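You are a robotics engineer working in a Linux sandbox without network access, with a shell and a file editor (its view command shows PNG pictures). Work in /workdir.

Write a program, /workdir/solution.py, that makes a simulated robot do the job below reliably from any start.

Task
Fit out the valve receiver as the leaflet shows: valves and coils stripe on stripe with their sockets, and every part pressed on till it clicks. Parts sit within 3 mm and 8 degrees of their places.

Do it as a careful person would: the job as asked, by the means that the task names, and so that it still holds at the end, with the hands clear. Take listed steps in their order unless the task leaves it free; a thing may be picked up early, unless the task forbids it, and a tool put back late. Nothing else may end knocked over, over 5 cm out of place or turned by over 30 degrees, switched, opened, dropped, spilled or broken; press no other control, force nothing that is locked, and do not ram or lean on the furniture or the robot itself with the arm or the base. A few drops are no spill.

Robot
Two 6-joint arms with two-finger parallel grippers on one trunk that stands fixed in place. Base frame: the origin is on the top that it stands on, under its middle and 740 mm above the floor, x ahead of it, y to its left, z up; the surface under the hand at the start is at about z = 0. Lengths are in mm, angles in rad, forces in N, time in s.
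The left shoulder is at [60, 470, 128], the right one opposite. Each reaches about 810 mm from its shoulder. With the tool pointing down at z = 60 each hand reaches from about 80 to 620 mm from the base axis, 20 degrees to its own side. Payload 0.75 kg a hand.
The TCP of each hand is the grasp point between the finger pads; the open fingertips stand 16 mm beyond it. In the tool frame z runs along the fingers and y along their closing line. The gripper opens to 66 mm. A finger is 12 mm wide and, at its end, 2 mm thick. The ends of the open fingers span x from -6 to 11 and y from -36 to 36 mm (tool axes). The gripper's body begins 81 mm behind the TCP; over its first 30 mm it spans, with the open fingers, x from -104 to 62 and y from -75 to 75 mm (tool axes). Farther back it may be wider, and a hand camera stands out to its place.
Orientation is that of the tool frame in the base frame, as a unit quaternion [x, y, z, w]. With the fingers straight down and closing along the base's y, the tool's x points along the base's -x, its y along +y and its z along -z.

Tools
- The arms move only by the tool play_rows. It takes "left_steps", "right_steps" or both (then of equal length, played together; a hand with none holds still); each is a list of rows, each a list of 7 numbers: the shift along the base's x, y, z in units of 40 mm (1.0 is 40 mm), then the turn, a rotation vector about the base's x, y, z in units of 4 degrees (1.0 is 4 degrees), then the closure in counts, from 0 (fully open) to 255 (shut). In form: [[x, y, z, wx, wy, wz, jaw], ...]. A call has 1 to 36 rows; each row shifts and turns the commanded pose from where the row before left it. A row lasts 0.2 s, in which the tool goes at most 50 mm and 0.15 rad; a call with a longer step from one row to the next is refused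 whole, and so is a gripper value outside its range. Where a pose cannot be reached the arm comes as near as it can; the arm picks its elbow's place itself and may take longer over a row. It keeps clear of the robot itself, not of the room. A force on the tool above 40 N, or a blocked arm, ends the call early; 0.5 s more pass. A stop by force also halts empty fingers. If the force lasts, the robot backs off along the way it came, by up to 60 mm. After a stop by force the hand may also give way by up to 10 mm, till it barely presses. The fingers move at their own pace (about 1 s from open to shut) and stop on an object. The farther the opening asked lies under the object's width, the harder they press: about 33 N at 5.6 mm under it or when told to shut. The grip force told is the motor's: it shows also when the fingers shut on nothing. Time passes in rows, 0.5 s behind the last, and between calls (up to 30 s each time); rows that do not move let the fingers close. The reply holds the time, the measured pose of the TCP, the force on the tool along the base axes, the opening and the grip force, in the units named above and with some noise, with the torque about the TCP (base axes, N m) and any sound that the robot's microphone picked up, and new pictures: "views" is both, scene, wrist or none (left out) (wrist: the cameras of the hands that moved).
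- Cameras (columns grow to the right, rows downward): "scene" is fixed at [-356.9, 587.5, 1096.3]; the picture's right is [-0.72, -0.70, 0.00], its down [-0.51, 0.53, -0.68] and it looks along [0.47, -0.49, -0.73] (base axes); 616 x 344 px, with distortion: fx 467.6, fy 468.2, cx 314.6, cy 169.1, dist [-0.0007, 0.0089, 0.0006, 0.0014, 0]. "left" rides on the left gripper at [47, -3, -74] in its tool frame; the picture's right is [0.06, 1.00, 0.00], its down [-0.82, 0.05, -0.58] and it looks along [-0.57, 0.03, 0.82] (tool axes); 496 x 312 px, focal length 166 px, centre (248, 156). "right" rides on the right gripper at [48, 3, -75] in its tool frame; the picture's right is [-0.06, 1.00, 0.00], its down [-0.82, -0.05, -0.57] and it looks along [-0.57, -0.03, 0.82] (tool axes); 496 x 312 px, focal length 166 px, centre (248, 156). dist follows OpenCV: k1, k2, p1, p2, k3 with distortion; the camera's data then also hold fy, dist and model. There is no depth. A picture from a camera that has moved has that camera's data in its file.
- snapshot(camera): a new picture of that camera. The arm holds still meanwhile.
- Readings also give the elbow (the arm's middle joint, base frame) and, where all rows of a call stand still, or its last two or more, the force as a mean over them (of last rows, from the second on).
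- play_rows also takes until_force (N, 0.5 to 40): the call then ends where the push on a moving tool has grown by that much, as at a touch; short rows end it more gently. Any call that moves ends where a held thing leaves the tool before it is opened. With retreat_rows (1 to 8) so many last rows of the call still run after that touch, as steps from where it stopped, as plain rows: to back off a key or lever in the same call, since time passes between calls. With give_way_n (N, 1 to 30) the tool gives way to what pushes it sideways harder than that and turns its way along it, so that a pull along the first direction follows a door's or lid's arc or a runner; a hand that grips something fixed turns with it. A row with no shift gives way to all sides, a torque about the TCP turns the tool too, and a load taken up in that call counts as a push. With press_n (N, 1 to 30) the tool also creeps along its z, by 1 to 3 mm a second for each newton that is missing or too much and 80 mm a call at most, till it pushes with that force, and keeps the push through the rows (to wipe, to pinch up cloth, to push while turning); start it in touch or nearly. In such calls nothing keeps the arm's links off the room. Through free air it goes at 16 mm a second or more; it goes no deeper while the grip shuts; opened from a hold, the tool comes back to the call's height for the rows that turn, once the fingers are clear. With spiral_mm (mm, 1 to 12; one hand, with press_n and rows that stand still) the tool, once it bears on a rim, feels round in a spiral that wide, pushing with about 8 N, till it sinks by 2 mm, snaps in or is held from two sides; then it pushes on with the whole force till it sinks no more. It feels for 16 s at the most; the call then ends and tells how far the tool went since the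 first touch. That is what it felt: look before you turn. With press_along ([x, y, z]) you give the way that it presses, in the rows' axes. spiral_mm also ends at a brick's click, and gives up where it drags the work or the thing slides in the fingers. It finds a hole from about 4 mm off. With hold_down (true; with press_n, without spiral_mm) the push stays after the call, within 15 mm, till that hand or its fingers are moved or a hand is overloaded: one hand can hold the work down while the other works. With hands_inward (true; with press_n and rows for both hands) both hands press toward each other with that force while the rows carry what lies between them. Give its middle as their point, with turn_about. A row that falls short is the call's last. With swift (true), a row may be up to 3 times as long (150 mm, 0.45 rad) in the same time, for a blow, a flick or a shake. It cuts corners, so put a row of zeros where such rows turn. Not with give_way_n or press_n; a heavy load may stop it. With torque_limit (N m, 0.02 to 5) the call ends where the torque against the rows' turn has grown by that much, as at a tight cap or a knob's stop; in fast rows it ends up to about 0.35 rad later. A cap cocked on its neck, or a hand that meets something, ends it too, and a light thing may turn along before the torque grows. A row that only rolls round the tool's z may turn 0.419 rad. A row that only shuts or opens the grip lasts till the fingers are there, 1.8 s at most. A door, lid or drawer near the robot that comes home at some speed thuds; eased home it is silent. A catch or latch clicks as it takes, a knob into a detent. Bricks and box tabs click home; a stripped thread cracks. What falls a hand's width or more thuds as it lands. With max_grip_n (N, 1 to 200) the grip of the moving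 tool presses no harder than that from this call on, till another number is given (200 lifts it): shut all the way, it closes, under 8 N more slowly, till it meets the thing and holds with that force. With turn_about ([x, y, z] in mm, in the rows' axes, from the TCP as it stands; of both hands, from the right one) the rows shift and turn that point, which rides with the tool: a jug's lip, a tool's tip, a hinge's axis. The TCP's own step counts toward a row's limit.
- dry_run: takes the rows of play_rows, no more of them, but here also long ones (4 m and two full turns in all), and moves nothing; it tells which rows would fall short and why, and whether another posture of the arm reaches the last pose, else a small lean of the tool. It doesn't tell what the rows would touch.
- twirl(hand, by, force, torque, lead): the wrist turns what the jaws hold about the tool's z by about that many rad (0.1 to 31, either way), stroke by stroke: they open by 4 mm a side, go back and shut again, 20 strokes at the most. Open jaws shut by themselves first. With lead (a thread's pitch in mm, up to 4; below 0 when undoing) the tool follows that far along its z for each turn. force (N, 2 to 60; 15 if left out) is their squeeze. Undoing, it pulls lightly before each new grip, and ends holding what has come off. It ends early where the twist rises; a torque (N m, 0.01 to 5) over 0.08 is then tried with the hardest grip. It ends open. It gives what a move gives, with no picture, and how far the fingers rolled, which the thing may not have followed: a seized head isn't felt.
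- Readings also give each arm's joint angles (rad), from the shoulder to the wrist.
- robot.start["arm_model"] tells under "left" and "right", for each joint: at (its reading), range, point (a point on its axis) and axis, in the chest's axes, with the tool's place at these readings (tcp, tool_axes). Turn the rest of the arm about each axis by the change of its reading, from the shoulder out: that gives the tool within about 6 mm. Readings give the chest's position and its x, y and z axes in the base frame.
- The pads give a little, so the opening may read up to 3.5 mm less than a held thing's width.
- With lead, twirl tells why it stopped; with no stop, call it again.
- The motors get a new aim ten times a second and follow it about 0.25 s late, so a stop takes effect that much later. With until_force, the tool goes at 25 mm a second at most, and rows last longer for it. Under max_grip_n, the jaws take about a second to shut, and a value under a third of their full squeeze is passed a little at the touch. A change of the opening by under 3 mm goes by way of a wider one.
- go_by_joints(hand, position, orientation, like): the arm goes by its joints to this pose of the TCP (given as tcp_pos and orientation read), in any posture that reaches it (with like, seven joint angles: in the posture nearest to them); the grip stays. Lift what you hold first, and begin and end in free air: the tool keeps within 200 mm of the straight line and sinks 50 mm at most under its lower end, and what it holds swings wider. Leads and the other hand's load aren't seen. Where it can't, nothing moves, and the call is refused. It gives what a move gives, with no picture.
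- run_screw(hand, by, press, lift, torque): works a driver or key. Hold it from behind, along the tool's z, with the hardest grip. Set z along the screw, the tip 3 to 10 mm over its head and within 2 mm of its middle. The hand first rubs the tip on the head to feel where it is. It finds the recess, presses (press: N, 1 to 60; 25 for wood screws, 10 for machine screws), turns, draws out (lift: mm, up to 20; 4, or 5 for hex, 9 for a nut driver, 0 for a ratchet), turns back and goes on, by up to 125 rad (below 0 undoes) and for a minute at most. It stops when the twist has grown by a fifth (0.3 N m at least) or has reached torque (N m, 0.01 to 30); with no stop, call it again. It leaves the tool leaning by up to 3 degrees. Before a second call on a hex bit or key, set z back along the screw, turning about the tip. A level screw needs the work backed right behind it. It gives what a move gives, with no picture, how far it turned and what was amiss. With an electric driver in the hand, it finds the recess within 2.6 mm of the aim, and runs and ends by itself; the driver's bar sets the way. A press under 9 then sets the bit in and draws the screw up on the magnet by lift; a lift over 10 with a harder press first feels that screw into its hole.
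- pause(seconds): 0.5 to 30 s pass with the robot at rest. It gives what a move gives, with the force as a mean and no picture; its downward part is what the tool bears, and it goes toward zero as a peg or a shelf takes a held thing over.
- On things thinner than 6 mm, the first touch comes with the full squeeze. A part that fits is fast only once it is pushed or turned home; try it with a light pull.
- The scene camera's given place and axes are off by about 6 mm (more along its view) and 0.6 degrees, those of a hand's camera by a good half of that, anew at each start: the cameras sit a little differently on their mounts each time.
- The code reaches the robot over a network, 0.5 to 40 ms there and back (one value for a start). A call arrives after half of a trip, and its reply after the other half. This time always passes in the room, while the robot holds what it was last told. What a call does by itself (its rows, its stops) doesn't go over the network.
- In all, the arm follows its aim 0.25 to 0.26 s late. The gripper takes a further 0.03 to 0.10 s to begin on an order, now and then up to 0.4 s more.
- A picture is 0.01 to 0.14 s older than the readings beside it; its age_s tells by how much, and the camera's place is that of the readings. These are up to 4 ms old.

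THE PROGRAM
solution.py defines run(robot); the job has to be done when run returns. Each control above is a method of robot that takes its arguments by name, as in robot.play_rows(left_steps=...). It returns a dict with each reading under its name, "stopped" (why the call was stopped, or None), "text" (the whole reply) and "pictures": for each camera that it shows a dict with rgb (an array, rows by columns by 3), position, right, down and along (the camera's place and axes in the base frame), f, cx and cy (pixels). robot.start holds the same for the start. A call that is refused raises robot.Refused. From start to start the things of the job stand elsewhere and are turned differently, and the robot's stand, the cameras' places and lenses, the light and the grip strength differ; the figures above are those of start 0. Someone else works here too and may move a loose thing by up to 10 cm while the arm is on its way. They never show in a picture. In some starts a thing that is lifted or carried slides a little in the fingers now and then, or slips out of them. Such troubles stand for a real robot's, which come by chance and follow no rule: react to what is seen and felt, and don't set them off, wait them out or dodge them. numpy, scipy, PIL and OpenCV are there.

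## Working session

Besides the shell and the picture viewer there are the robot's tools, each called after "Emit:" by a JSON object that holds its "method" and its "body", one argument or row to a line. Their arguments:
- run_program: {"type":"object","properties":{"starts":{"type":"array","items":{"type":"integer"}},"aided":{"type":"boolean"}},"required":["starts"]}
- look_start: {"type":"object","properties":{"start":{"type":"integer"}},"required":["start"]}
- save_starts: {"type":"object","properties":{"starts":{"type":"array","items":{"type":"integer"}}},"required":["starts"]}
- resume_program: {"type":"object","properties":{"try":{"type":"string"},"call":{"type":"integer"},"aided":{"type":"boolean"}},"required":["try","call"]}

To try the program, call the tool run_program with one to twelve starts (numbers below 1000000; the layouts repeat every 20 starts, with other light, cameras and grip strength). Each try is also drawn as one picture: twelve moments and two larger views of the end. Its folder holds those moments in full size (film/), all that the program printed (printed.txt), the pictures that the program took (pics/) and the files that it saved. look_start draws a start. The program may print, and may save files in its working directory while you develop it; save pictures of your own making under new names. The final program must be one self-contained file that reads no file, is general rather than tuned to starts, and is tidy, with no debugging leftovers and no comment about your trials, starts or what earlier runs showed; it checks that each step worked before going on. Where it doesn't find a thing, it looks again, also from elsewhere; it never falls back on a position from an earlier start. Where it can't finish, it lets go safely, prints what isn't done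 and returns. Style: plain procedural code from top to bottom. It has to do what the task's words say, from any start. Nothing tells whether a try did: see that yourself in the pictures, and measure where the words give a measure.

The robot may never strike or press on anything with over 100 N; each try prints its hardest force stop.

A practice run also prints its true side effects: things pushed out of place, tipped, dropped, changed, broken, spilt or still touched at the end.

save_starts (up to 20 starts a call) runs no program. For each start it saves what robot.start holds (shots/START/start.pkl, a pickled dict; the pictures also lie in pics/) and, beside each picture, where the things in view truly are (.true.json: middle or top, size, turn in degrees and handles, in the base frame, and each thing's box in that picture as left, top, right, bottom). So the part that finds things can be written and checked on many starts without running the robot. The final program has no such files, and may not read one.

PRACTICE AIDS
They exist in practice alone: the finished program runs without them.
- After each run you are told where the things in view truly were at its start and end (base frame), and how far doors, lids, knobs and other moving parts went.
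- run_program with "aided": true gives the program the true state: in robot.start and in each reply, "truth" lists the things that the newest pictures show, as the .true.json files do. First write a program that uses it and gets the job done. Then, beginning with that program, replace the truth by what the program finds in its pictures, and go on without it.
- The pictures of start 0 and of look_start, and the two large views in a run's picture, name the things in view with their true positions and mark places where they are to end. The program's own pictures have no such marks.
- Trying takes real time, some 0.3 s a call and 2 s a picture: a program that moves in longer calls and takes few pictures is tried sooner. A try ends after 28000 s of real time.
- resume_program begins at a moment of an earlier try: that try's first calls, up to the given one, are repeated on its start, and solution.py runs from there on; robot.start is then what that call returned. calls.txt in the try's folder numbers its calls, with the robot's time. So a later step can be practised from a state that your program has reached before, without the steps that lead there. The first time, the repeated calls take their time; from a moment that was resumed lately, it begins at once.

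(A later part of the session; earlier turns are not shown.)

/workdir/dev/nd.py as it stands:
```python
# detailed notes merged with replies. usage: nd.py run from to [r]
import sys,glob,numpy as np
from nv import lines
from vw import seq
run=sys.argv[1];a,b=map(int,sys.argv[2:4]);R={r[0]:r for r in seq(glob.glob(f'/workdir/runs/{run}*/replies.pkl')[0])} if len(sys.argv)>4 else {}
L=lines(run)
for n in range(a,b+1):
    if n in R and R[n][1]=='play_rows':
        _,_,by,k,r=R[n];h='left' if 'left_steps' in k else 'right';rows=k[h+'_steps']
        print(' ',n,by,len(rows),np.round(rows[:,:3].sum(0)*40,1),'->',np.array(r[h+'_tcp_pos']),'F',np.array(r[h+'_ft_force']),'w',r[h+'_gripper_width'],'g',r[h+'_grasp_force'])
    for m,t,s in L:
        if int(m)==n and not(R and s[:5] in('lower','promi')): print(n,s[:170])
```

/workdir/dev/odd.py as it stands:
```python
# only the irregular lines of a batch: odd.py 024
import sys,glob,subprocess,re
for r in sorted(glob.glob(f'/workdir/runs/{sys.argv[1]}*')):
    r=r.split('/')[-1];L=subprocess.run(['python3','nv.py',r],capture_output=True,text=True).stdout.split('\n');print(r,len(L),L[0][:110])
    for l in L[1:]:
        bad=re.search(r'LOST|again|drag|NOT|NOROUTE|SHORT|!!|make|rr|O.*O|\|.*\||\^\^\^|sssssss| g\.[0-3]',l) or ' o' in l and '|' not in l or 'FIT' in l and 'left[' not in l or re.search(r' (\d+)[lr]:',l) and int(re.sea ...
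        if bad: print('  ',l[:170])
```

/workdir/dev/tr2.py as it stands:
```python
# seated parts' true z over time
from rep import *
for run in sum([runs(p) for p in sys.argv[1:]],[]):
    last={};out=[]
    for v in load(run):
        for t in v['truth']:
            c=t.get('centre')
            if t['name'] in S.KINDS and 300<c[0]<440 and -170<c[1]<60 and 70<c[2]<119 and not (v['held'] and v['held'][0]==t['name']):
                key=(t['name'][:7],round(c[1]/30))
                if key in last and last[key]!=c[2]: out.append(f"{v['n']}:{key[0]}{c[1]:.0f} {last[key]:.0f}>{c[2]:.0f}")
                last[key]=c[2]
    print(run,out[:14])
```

Emit:
{"method": "run_program", "body": {
  "starts": [60,83,66,67,68,81],
  "aided": true
}}

```text
start 60: the program ran to its end; ended at 987 s after 531 calls; force stops 0; side effects: none; picture: runs/025_start60/film.png
truly, at the start (base frame, mm): small valve middle [541.0, 170.0, 21.0], turned -74.0 degrees; small valve middle [228.0, -11.0, 24.0], turned -87.0 degrees; tall valve middle [420.0, -370.0, 24.0], turned 71.0 degrees; black metal valve middle [176.0, -260.0, 42.0], turned 109.0 degrees; red coil middle [419.0, -252.0, 25.0], turned -32.0 degrees; green coil middle [514.0, -135.0, 24.0], turned 57.0 degrees; blue crystal middle [250.0, -278.0, 14.0], turned -48.0 degrees; yellow crystal middle [559.0, -398.0, 5.0], turned -17.0 degrees; screening can middle [292.0, 202.0, 56.0], turned 109.0 degrees; fluted knob middle [235.0, 78.0, 20.0], turned 1.0 degrees; screening can middle [162.0, 135.0, 20.0], turned 98.0 degrees; fluted knob middle [504.0, 44.0, 20.0], turned -80.0 degrees; receiver chassis middle [374.0, -64.0, 65.0], turned -90.0 degrees; blue work board middle [374.0,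 -64.0, 13.0], turned -90.0 degrees; green t-shirt middle [328.0, -518.0, 42.0], its own corners (two of the hem, then the upper outer ends) [[292.0, -397.0, 2.0], [195.0, -551.0, 11.0], [265.0, -576.0, 11.0], [342.0, -465.0, 1.0]], the middle of its top edge [277.0, -623.0, 8.0], 12% lying open; orange t-shirt middle [278.0, 398.0, 51.0], its own corners (two of the hem, then the upper outer ends) [[279.0, 484.0, 1.0], [250.0, 446.0, 2.0], [187.0, 320.0, 1.0], [208.0, 464.0, 1.0]], the middle of its top edge [241.0, 344.0, 77.0], 11% lying open
truly, at the end (base frame, mm): tall valve middle [372.0, -50.0, 117.0], turned -89.0 degrees; black metal valve middle [366.0, -120.0, 103.0], turned -89.0 degrees; red coil middle [432.0, -12.0, 101.0], turned -89.0 degrees; green coil middle [374.0, 20.0, 101.0], turned -89.0 degrees; blue crystal middle [312.0, -24.0, 81.0], turned 91.0 degrees; yellow crystal middle [312.0, -80.0, 81.0], turned -92.0 degrees; screening can middle [432.0, 52.0, 106.0], turned -103.0 degrees; fluted knob middle [316.0, 48.0, 76.0], turned -14.0 degrees; screening can middle [432.0, -76.0, 106.0], turned 68.0 degrees; fluted knob middle [316.0, -164.0, 76.0], turned -22.0 degrees; orange t-shirt middle [278.0, 398.0, 51.0], its own corners (two of the hem, then the upper outer ends) [[279.0, 484.0, 1.0], [250.0, 446.0, 2.0], [187.0, 320.0, 1.0], [208.0, 464.0, 1.0]], the middle of its top edge [241.0, 344.0, 77.0], 11% lying open; green t-shirt middle [328.0, -518.0, 42.0], its own corners (two of the hem, then the upper outer ends) [[292.0, -397.0, 2.0], [195.0, -551.0, 11.0], [265.0, -576.0, 11.0], [342.0, -465.0, 1.0]], the middle of its top edge [277.0, -623.0, 8.0], 12% lying open; folded blue t-shirt middle [583.0, 387.0, 29.0], turned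 -89.0 degrees; folded blue t-shirt middle [588.0, 393.0, 10.0], turned -91.0 degrees; receiver chassis middle [374.0, -64.0, 65.0], turned -90.0 degrees
Every part is pressed home.
real 984 cpu 157 calls 531 views 115 seated 12

start 83: the program ran to its end; ended at 1105 s after 613 calls; force stops 0; side effects: none; picture: runs/025_start83/film.png
truly, at the start (base frame, mm): small valve middle [267.0, 129.0, 24.0], turned -82.0 degrees; small valve middle [204.0, -5.0, 21.0], turned 79.0 degrees; tall valve middle [237.0, -411.0, 22.0], turned 115.0 degrees; black metal valve middle [496.0, -404.0, 42.0], turned 119.0 degrees; red coil middle [480.0, -252.0, 52.0], turned 154.0 degrees; green coil middle [327.0, -324.0, 25.0], turned 29.0 degrees; blue crystal middle [192.0, -119.0, 5.0], turned 179.0 degrees; screening can middle [508.0, 53.0, 56.0], turned 168.0 degrees; fluted knob middle [85.0, 167.0, 11.0], turned 66.0 degrees; screening can middle [515.0, -119.0, 56.0], turned 148.0 degrees; fluted knob middle [553.0, 176.0, 11.0], turned -96.0 degrees; receiver chassis middle [374.0, -64.0, 65.0], turned -90.0 degrees; blue work board middle [374.0, -64.0, 13.0], turned -90.0 degrees; green t-shirt middle [328.0, -518.0, 42.0], its own corners (two of the hem, then the upper outer ends) [[291.0, -397.0, 3.0], [195.0, -551.0, 11.0], [265.0, -576.0, 11.0], [342.0, -465.0, 1.0]], the middle of its top edge [277.0, -623.0, 8.0], 12% lying open; receiver leaflet middle [666.0, -81.0, 133.0], turned -91.0 degrees; orange t-shirt middle [278.0, 398.0, 51.0], its own corners (two of the hem, then the upper outer ends) [[279.0, 484.0, 1.0], [250.0, 446.0, 2.0], [187.0, 320.0, 1.0], [208.0, 464.0, 1.0]], the middle of its top edge [241.0, 344.0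, 77.0], 11% lying open
truly, at the end (base frame, mm): tall valve middle [370.0, -51.0, 117.0], turned -90.0 degrees; black metal valve middle [364.0, -121.0, 103.0], turned -89.0 degrees; red coil middle [430.0, -13.0, 101.0], turned -89.0 degrees; green coil middle [373.0, 19.0, 101.0], turned -89.0 degrees; blue crystal middle [310.0, -25.0, 81.0], turned 90.0 degrees; yellow crystal middle [310.0, -81.0, 81.0], turned 90.0 degrees; screening can middle [431.0, 51.0, 106.0], turned -137.0 degrees; fluted knob middle [315.0, 47.0, 76.0], turned 95.0 degrees; screening can middle [430.0, -77.0, 106.0], turned 155.0 degrees; fluted knob middle [314.0, -165.0, 76.0], turned -97.0 degrees; orange t-shirt middle [278.0, 398.0, 51.0], its own corners (two of the hem, then the upper outer ends) [[279.0, 484.0, 1.0], [250.0, 446.0, 2.0], [187.0, 320.0, 1.0], [208.0, 464.0, 1.0]], the middle of its top edge [241.0, 344.0, 77.0], 11% lying open; green t-shirt middle [328.0, -518.0, 42.0], its own corners (two of the hem, then the upper outer ends) [[292.0, -397.0, 2.0], [195.0, -551.0, 11.0], [265.0, -576.0, 11.0], [342.0, -465.0, 1.0]], the middle of its top edge [277.0, -623.0, 8.0], 12% lying open; folded blue t-shirt middle [583.0, 387.0, 29.0], turned -89.0 degrees; grey caddy middle [319.0, 688.0, 21.0], turned -90.0 degrees; folded blue t-shirt middle [588.0, 393.0, 10.0], turned -91.0 degrees; receiver chassis middle [372.0, -65.0, 65.0], turned -90.0 degrees
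Every part is pressed home.
real 1095 cpu 147 calls 613 views 133 seated 12

start 66: the program ran to its end; ended at 1035 s after 587 calls; force stops 0; side effects: none; picture: runs/025_start66/film.png
truly, at the start (base frame, mm): small valve middle [207.0, 5.0, 21.0], turned -55.0 degrees; small valve middle [228.0, 154.0, 24.0], turned -92.0 degrees; tall valve middle [174.0, -310.0, 21.0], turned -62.0 degrees; black metal valve middle [477.0, -373.0, 42.0], turned 13.0 degrees; red coil middle [98.0, -216.0, 16.0], turned 171.0 degrees; green coil middle [331.0, -288.0, 25.0], turned -17.0 degrees; blue crystal middle [530.0, -295.0, 14.0], turned -66.0 degrees; yellow crystal middle [154.0, -257.0, 5.0], turned -7.0 degrees; screening can middle [430.0, 190.0, 56.0], turned -108.0 degrees; fluted knob middle [134.0, 153.0, 11.0], turned 137.0 degrees; screening can middle [522.0, 108.0, 56.0], turned -99.0 degrees; fluted knob middle [222.0, -93.0, 20.0], turned 89.0 degrees; receiver chassis middle [374.0, -64.0, 65.0], turned -90.0 degrees; green t-shirt middle [329.0, -518.0, 42.0], its own corners (two of the hem, then the upper outer ends) [[293.0, -397.0, 2.0], [195.0, -551.0, 11.0], [266.0, -576.0, 11.0], [343.0, -464.0, 1.0]], the middle of its top edge [277.0, -623.0, 8.0], 12% lying open; blue work board middle [374.0, -64.0, 13.0], turned -90.0 degrees; receiver leaflet middle [668.0, -77.0, 133.0], turned -90.0 degrees
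truly, at the end (base frame, mm): tall valve middle [372.0, -50.0, 117.0], turned -89.0 degrees; black metal valve middle [366.0, -120.0, 103.0], turned -90.0 degrees; red coil middle [432.0, -12.0, 101.0], turned -89.0 degrees; green coil middle [374.0, 20.0, 101.0], turned -89.0 degrees; blue crystal middle [312.0, -24.0, 81.0], turned 91.0 degrees; yellow crystal middle [312.0, -80.0, 81.0], turned 91.0 degrees; screening can middle [432.0, 52.0, 106.0], turned -158.0 degrees; fluted knob middle [316.0, -164.0, 76.0], turned 64.0 degrees; screening can middle [432.0, -76.0, 106.0], turned -83.0 degrees; fluted knob middle [316.0, 48.0, 76.0], turned 94.0 degrees; orange t-shirt middle [278.0, 398.0, 51.0], its own corners (two of the hem, then the upper outer ends) [[279.0, 484.0, 1.0], [250.0, 446.0, 2.0], [187.0, 320.0, 1.0], [207.0, 464.0, 1.0]], the middle of its top edge [241.0, 344.0, 77.0], 11% lying open; green t-shirt middle [329.0, -518.0, 42.0], its own corners (two of the hem, then the upper outer ends) [[293.0, -397.0, 2.0], [195.0, -551.0, 11.0], [266.0, -576.0, 11.0], [343.0, -464.0, 1.0]], the middle of its top edge [277.0, -623.0, 8.0], 12% lying open; grey caddy middle [319.0, 688.0, 21.0], turned -90.0 degrees; folded blue t-shirt middle [582.0, 387.0, 29.0], turned -89.0 degrees; folded blue t-shirt middle [588.0, 394.0, 10.0], turned -91.0 degrees; receiver chassis middle [374.0, -64.0, 65.0], turned -90.0 degrees
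Every part is pressed home.
real 1034 cpu 161 calls 587 views 127 seated 12

start 67: the program ran to its end; ended at 1212 s after 635 calls; force stops 0; side effects: none; picture: runs/025_start67/film.png
truly, at the start (base frame, mm): small valve middle [183.0, -43.0, 41.0], turned -48.0 degrees; small valve middle [222.0, 184.0, 24.0], turned 140.0 degrees; tall valve middle [239.0, -168.0, 30.0], turned 64.0 degrees; black metal valve middle [489.0, -271.0, 25.0], turned -77.0 degrees; red coil middle [524.0, 9.0, 24.0], turned 118.0 degrees; green coil middle [184.0, -272.0, 40.0], turned -45.0 degrees; blue crystal middle [352.0, -397.0, 8.0], turned -3.0 degrees; yellow crystal middle [490.0, -335.0, 14.0], turned 131.0 degrees; screening can middle [497.0, 158.0, 56.0], turned 178.0 degrees; fluted knob middle [171.0, 77.0, 11.0], turned 130.0 degrees; screening can middle [520.0, 74.0, 56.0], turned 120.0 degrees; fluted knob middle [291.0, 175.0, 20.0], turned 26.0 degrees; orange t-shirt middle [278.0, 398.0, 51.0], its own corners (two of the hem, then the upper outer ends) [[279.0, 484.0, 1.0], [250.0, 446.0, 2.0], [187.0, 320.0, 1.0], [208.0, 464.0, 1.0]], the middle of its top edge [241.0, 344.0, 77.0], 11% lying open; green t-shirt middle [328.0, -518.0, 42.0], its own corners (two of the hem, then the upper outer ends) [[292.0, -397.0, 2.0], [195.0, -551.0, 11.0], [265.0, -576.0, 11.0], [342.0, -465.0, 1.0]], the middle of its top edge [277.0, -623.0, 8.0], 12% lying open; folded blue t-shirt middle [583.0, 387.0, 29.0], turned -89.0 degrees; folded blue t-shirt middle [588.0, 393.0, 10.0], turned -91.0 degrees
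truly, at the end (base frame, mm): tall valve middle [372.0, -50.0, 117.0], turned -90.0 degrees; black metal valve middle [366.0, -120.0, 103.0], turned -88.0 degrees; red coil middle [432.0, -12.0, 101.0], turned -90.0 degrees; green coil middle [374.0, 20.0, 101.0], turned -88.0 degrees; blue crystal middle [312.0, -24.0, 81.0], turned 93.0 degrees; yellow crystal middle [312.0, -80.0, 81.0], turned 90.0 degrees; screening can middle [432.0, 52.0, 106.0], turned 160.0 degrees; fluted knob middle [316.0, 48.0, 76.0], turned 115.0 degrees; screening can middle [432.0, -76.0, 106.0], turned -178.0 degrees; fluted knob middle [316.0, -164.0, 76.0], turned -34.0 degrees; orange t-shirt middle [278.0, 398.0, 51.0], its own corners (two of the hem, then the upper outer ends) [[279.0, 484.0, 1.0], [250.0, 446.0, 2.0], [187.0, 320.0, 1.0], [208.0, 464.0, 1.0]], the middle of its top edge [241.0, 344.0, 77.0], 11% lying open; green t-shirt middle [328.0, -518.0, 42.0], its own corners (two of the hem, then the upper outer ends) [[292.0, -397.0, 2.0], [195.0, -551.0, 11.0], [265.0, -576.0, 11.0], [342.0, -465.0, 1.0]], the middle of its top edge [277.0, -623.0, 8.0], 12% lying open; grey caddy middle [319.0, 688.0, 21.0], turned -90.0 degrees; folded blue t-shirt middle [583.0, 387.0, 29.0], turned -89.0 degrees; folded blue t-shirt middle [588.0, 393.0, 10.0], turned -91.0 degrees; receiver chassis middle [374.0, -64.0, 65.0], turned -90.0 degrees
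Every part is pressed home.
real 1221 cpu 231 calls 635 views 149 seated 12

start 68: the program ran to its end; ended at 1204 s after 678 calls; force stops 0; side effects: none; picture: runs/025_start68/film.png
truly, at the start (base frame, mm): small valve middle [214.0, 49.0, 22.0], turned 92.0 degrees; small valve middle [240.0, -139.0, 24.0], turned -59.0 degrees; tall valve middle [506.0, -148.0, 30.0], turned -87.0 degrees; black metal valve middle [300.0, -316.0, 24.0], turned -178.0 degrees; red coil middle [195.0, -21.0, 40.0], turned 114.0 degrees; green coil middle [418.0, -357.0, 23.0], turned 165.0 degrees; blue crystal middle [535.0, -379.0, 5.0], turned 67.0 degrees; yellow crystal middle [244.0, -314.0, 14.0], turned -55.0 degrees; screening can middle [278.0, 125.0, 56.0], turned -125.0 degrees; fluted knob middle [133.0, 37.0, 11.0], turned -34.0 degrees; screening can middle [472.0, 122.0, 56.0], turned -90.0 degrees; fluted knob middle [205.0, 245.0, 11.0], turned -62.0 degrees; receiver chassis middle [374.0, -64.0, 65.0], turned -90.0 degrees; blue work board middle [374.0, -64.0, 13.0], turned -90.0 degrees; receiver leaflet middle [647.0, -38.0, 133.0], turned -90.0 degrees; green t-shirt middle [329.0, -518.0, 42.0], its own corners (two of the hem, then the upper outer ends) [[293.0, -397.0, 2.0], [195.0, -551.0, 11.0], [266.0, -576.0, 11.0], [343.0, -464.0, 1.0]], the middle of its top edge [277.0, -623.0, 8.0], 12% lying open
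truly, at the end (base frame, mm): tall valve middle [371.0, -50.0, 117.0], turned -89.0 degrees; black metal valve middle [365.0, -120.0, 103.0], turned -88.0 degrees; red coil middle [431.0, -12.0, 101.0], turned -92.0 degrees; green coil middle [373.0, 20.0, 101.0], turned -89.0 degrees; blue crystal middle [311.0, -24.0, 81.0], turned 90.0 degrees; yellow crystal middle [311.0, -80.0, 81.0], turned 89.0 degrees; screening can middle [431.0, -76.0, 106.0], turned -156.0 degrees; fluted knob middle [316.0, 48.0, 76.0], turned 11.0 degrees; screening can middle [432.0, 52.0, 106.0], turned -69.0 degrees; fluted knob middle [315.0, -164.0, 76.0], turned -146.0 degrees; orange t-shirt middle [278.0, 398.0, 51.0], its own corners (two of the hem, then the upper outer ends) [[279.0, 484.0, 1.0], [250.0, 446.0, 2.0], [187.0, 320.0, 1.0], [207.0, 464.0, 1.0]], the middle of its top edge [241.0, 344.0, 77.0], 11% lying open; green t-shirt middle [329.0, -518.0, 42.0], its own corners (two of the hem, then the upper outer ends) [[293.0, -397.0, 2.0], [195.0, -551.0, 11.0], [266.0, -576.0, 11.0], [343.0, -464.0, 1.0]], the middle of its top edge [277.0, -623.0, 8.0], 12% lying open; grey caddy middle [319.0, 688.0, 21.0], turned -90.0 degrees; folded blue t-shirt middle [582.0, 387.0, 29.0], turned -89.0 degrees; folded blue t-shirt middle [588.0, 394.0, 10.0], turned -91.0 degrees; receiver chassis middle [373.0, -64.0, 65.0], turned -90.0 degrees
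Every part is pressed home.
real 1114 cpu 162 calls 678 views 145 seated 12

start 81: the program ran to its end; ended at 1057 s after 578 calls; force stops 0; side effects: none; picture: runs/025_start81/film.png
truly, at the start (base frame, mm): small valve middle [254.0, 83.0, 24.0], turned -163.0 degrees; small valve middle [282.0, 146.0, 24.0], turned -111.0 degrees; tall valve middle [419.0, -325.0, 29.0], turned 42.0 degrees; black metal valve middle [233.0, -112.0, 24.0], turned -130.0 degrees; red coil middle [474.0, -382.0, 40.0], turned -101.0 degrees; green coil middle [195.0, -249.0, 40.0], turned -41.0 degrees; blue crystal middle [504.0, -21.0, 14.0], turned -68.0 degrees; yellow crystal middle [182.0, -316.0, 5.0], turned -11.0 degrees; screening can middle [347.0, 158.0, 56.0], turned 175.0 degrees; fluted knob middle [151.0, -67.0, 11.0], turned -149.0 degrees; screening can middle [127.0, 180.0, 47.0], turned 157.0 degrees; fluted knob middle [501.0, 37.0, 20.0], turned 146.0 degrees; receiver chassis middle [374.0, -64.0, 65.0], turned -90.0 degrees; blue work board middle [374.0, -64.0, 13.0], turned -90.0 degrees; green t-shirt middle [328.0, -518.0, 42.0], its own corners (two of the hem, then the upper outer ends) [[292.0, -397.0, 2.0], [195.0, -551.0, 11.0], [265.0, -576.0, 11.0], [342.0, -465.0, 1.0]], the middle of its top edge [277.0, -623.0, 8.0], 12% lying open; orange t-shirt middle [278.0, 398.0, 51.0], its own corners (two of the hem, then the upper outer ends) [[279.0, 484.0, 1.0], [250.0, 446.0, 2.0], [187.0, 320.0, 1.0], [208.0, 464.0, 1.0]], the middle of its top edge [241.0, 344.0, 77.0], 11% lying open
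truly, at the end (base frame, mm): tall valve middle [371.0, -51.0, 117.0], turned -89.0 degrees; black metal valve middle [365.0, -121.0, 103.0], turned -89.0 degrees; red coil middle [431.0, -12.0, 101.0], turned -90.0 degrees; green coil middle [373.0, 19.0, 101.0], turned -88.0 degrees; blue crystal middle [311.0, -25.0, 81.0], turned 90.0 degrees; yellow crystal middle [311.0, -81.0, 81.0], turned -90.0 degrees; screening can middle [431.0, 52.0, 106.0], turned -157.0 degrees; fluted knob middle [315.0, -165.0, 76.0], turned 136.0 degrees; screening can middle [431.0, -76.0, 106.0], turned 113.0 degrees; fluted knob middle [315.0, 47.0, 76.0], turned -177.0 degrees; orange t-shirt middle [278.0, 398.0, 51.0], its own corners (two of the hem, then the upper outer ends) [[279.0, 484.0, 1.0], [250.0, 446.0, 2.0], [187.0, 320.0, 1.0], [208.0, 464.0, 1.0]], the middle of its top edge [241.0, 344.0, 77.0], 11% lying open; green t-shirt middle [329.0, -518.0, 42.0], its own corners (two of the hem, then the upper outer ends) [[292.0, -397.0, 2.0], [195.0, -551.0, 11.0], [265.0, -576.0, 11.0], [342.0, -465.0, 1.0]], the middle of its top edge [277.0, -623.0, 8.0], 12% lying open; folded blue t-shirt middle [583.0, 387.0, 29.0], turned -89.0 degrees; folded blue t-shirt middle [588.0, 393.0, 10.0], turned -91.0 degrees; receiver chassis middle [373.0, -65.0, 65.0], turned -90.0 degrees
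Every part is pressed home.
real 1059 cpu 156 calls 578 views 125 seated 12
```

```bash
cd /workdir; mkdir -p bak; cp -r src bak/src_025; cd dev; python3 tr2.py 025 | head; python3 odd.py 025 | cut -c1-150 | head -50
```

```text
025_start60 []
025_start66 []
025_start67 []
025_start68 []
025_start81 []
025_start83 []
025_start60 23  P52(0.99 0.86 0.84 0.83 0.77 0.76 0.69 0.59 0.92 0.84 0.77 0.63) P59(0.82 0.70) P65(0.83) #0
   196 screeni 6l: NOROUTE5,13,13 . . o66ssl shut-4^ g |208 FIT6 NOROUTE5,13,13 NOROUTE3,13,13 g |209 flat11 g slll down
025_start66 27  P49(0.92 0.84 0.84 0.79 0.78 0.75 0.74 0.54 0.87 0.61 0.65 0.41) P63(0.63 0.64 0.51) P68(0.52) #0
   118 small v 13r: . . o60sll shut+0^ g |130 ring13 g sllll g NOTFREE g |141 ring19 g NOTFREE g |145 lay26 g sll down
   417 black m 3r: .51 .54 o65ssl shut-1^ g |428 FIT7 g sllllppOpppppOppp!p !!None popO^ g sslllppOpppp!pO . left[-0.8 -0.6 0.1] #8
025_start67 36  P49(0.82 0.73 0.74 0.72 0.71 0.69 0.68 0.58 0.82 0.77 0.59 0.50) P61(0.74 0.57 0.57 0.55) P66(0.65) #early10
   251 red coi 8r: .46 .40 o65ssl shut-1^ g.38 |263 FIT7 g sssssllll!pO !!None pop . left[3.3 -0.5 -1.7]slllpppp
   292 again red coil -0.96 4s!slll
   302 again screening can -0.79 5 #5
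   311 green c 4r: . .41 o65sll shut-0^ g.41 |322 FIT6 g  g |325 ring11 g.44 slllll down
   359 tall va 19r: . . o65sll shut-0^ g.32 |370 ring19 g.33 sllll down
   483 yellow  39r: . . o62ssl shut+1^ g.26 |494 lay16 g.31  g.39 |497 lay16 g sll down
   506 LOST yellow crystal [189.4 -182.7 4.8] P517(0.43) P529(0.52) P534(0.58)
025_start68 42  P49(0.88 0.84 0.83 0.79 0.78 0.79 0.77 0.74 0.90 0.86 0.89 0.68) #0
   49 small v 14r: . . o60ssl shut-2^ g |60 ring13 g ssllrrllll down
   249 LOST red coil [359.0 134.0 51.0] P260(0.91)
   287 red coi 16l: . . o65ssl shut+0^
   300 LOST red coil [358.2 131.2 40.0] P311(0.86)
   341 red coi 12l: . . o65ssll shut-2^ g |353 FIT10 g ssllll!pO !!None pop . left[0.5 0.1 -1.8]ssllllppppp
   381 again red coil -0.94 4ssllpppp
   393 again screening can -0.82 4ss!lll
   403 again screening can -0.93 5 #5
   503 black m 23r: . . o66slll shut+5
   587 blue cr 9r: . . o52ssl shut-1^ g |598 FIT6 g ssllrrr g ssslll!pO . left[1.0 0.1 -0.4] #10
025_start81 27  P50(0.99 0.84 0.83 0.82 0.75 0.70 0.69 0.65 0.91 0.80 0.73 0.38) P60(0.55) P66(0.67) #early20
   178 LOST small valve [282.1 145.3 24.0] P191(0.83)
   276 screeni 1r: . . o66sssl shut-4^ g |289 FIT2 g ssllllllllrrppppO!O . left[-0.4 0.2 -1.6] #4
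   342 green c 3r: . .51 o65ssll shut-0^ g.39 |355 FIT2 g sssllpp!p !!None popOp!pO . left[1.2 3.6 -3.2] #6
   495 blue cr 2r: NOROUTE5,13,13 NOROUTE3,13,13
025_start83 31  P50(0.92 0.91 0.85 0.83 0.77 0.76 0.77 0.70 0.90 0.87 0.90 0.54) P55(0.63) #0
   219 red coi 14r: . . o51ssl shut+1^^^^^^ g |240 ring19 g ssllll down
   279 LOST green coil [320.9 -295.5 23.3] P290(0.81)
   296 green c 16r: . . o48ssl shut-1^ g |307 FIT11 g g |310 ring13 g ssllll down
   398 black m 4r: . . o65ssll shut-0^ g |410 FIT6 g slllpppOpppppOppp!p !!None popO^ g ssslll!pO . left[-1.0 -0.4 0.1] #8
   455 yellow  20r: . . o44ssll shut-0^ g |467 FIT6 g ssllrrr g sssllrrr g ssl!rO . left[-4.4 1.0 -0.9] #9
   502 LOST blue crystal [188.0 -90.9 4.8] P513(0.92)
```

```bash
cd /workdir/dev; python3 nd.py 025_start66 428 468 | grep -v -E "swoop|share|promise" | cut -c1-130 | head -56; python3 nd.py 025_start83 410 428 | grep -v -E "swoop|share|promise" | cut -c1-130 | head -20
```

```text
428    true held [1.3 -1.7 5.5] 14.00 0
428 grip 0.32 29.70 [15.9 -0.4 26.2] [-0.54 -0.00 -0.84] stripe 1.69 14.38
428 target 7.08 True [370.0 -118.0 61.0] [0.00 0.00 1.00]
430    true held [-1.2 -0.1 0.3] -89.00 2
430 grip 0.33 29.70 [16.3 0.0 25.9] [-0.55 -0.01 -0.83] stripe 1.84 14.96
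430 line up (368,-118,91 h14 l33 r0) True
432 lower [0.4 -0.6 16.0] 0.40
433 lower [-0.1 -0.3 11.3] 1.70
434 lower [-0.1 -0.4 4.9] 0.10
435 lower [-0.0 -0.5 2.0] 3.50
436 push [0.4 0.2 -0.2] [0.1 -0.3 -0.2] 8.10
437 push [0.4 0.3 -0.1] [0.0 -0.1 -0.3] 14.00
439 opened [0.9 -0.3 2.2] False
442 push [0.3 -0.7 0.2] [0.1 -0.1 -0.8] 1.70
443 push [0.6 -0.4 0.2] [0.1 0.0 -0.7] 6.30
444 push [0.6 -0.4 0.1] [0.3 -0.2 -0.6] 9.90
445 push [0.3 -0.6 0.1] [0.2 0.2 -0.7] 11.60
446 push [0.5 -0.5 0.2] [-0.0 0.0 -0.4] 15.40
448 opened [-0.5 -0.9 2.3] False
451 push [0.2 0.1 1.1] [0.1 0.1 -0.5] -3.00
452 push [0.1 -0.1 -0.2] [-0.2 0.2 -0.1] -1.40
453 push [-0.1 -0.3 -0.7] [-0.2 0.2 -0.2] -0.40
454 !! play_rows None snap
454 push [-0.0 -0.4 -1.1] [-0.1 0.2 -0.2] 2.40
455 !! play_rows None pop
455 opened [-2.6 -1.0 2.2] False
458 lift [-1.7 -0.7 9.1] -9.20
460    true held [-0.9 0.6 1.6] -90.00 5
460 grip 0.36 29.90 [9.8 -0.1 30.2] [-0.52 -0.00 -0.85] stripe 1.70 14.46
460 line up (362,-119,91 h15 l31 r0) True
463 lower [-0.5 -1.3 13.2] 0.20
464 lower [0.0 -0.5 8.2] 0.40
465 lower [0.5 -0.5 2.4] 1.00
466 push [0.0 0.3 -1.4] [-0.1 -0.1 -0.3] 7.50
467 push [0.1 0.3 -1.6] [0.2 0.0 -0.7] 12.40
410    true held [-1.6 -1.3 2.0] 119.00 0
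410 grip 0.60 29.90 [13.2 -0.0 27.9] [-0.52 0.01 -0.85] stripe 2.35 119.71
410 target 6.00 True [360.0 -92.0 61.0] [0.00 0.00 1.00]
412    true held [-1.7 -0.7 0.0] -91.00 2
412 grip 0.42 29.70 [13.2 -0.1 28.0] [-0.52 0.01 -0.85] stripe 2.30 119.45
412 line up (355,-93,91 h15 l31 r0) True
414 lower [0.2 -1.4 16.1] -0.20
415 lower [0.3 -0.3 10.7] 0.30
416 lower [0.6 -0.2 3.9] 0.70
417 push [0.3 0.3 -2.2] [-0.1 -0.3 -0.1] 5.40
418 push [-0.0 -0.0 -2.2] [-0.3 -0.1 -0.5] 8.80
419 push [0.0 -0.2 -2.2] [-0.4 -0.0 -0.0] 14.00
421 opened [0.9 0.0 1.7] False
424 push [-0.3 -0.3 0.2] [-0.1 -0.0 0.1] -2.00
425 push [-0.1 -0.1 -0.2] [-0.0 0.1 -0.3] 3.70
426 push [0.1 -0.1 -0.1] [0.0 0.1 -0.3] 8.40
427 push [-0.1 -0.3 -0.2] [0.1 0.3 -0.5] 8.30
428 push [0.1 -0.2 -0.2] [-0.0 0.2 -0.7] 15.70
```

```bash
cd /workdir; ls; wc -l src/*.py
```

```text
bak
dev
pics
runs
shots
solution.py
src
src_v1
start0
v
   227 src/10_geometry.py
   136 src/20_things.py
   213 src/30_arms.py
   244 src/40_cameras.py
   103 src/43_colours.py
   211 src/45_fitting.py
   143 src/50_travel.py
    72 src/55_survey.py
   197 src/57_finding.py
   122 src/58_room.py
   181 src/60_planning.py
   351 src/70_handling.py
   160 src/90_run.py
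  2360 total
```

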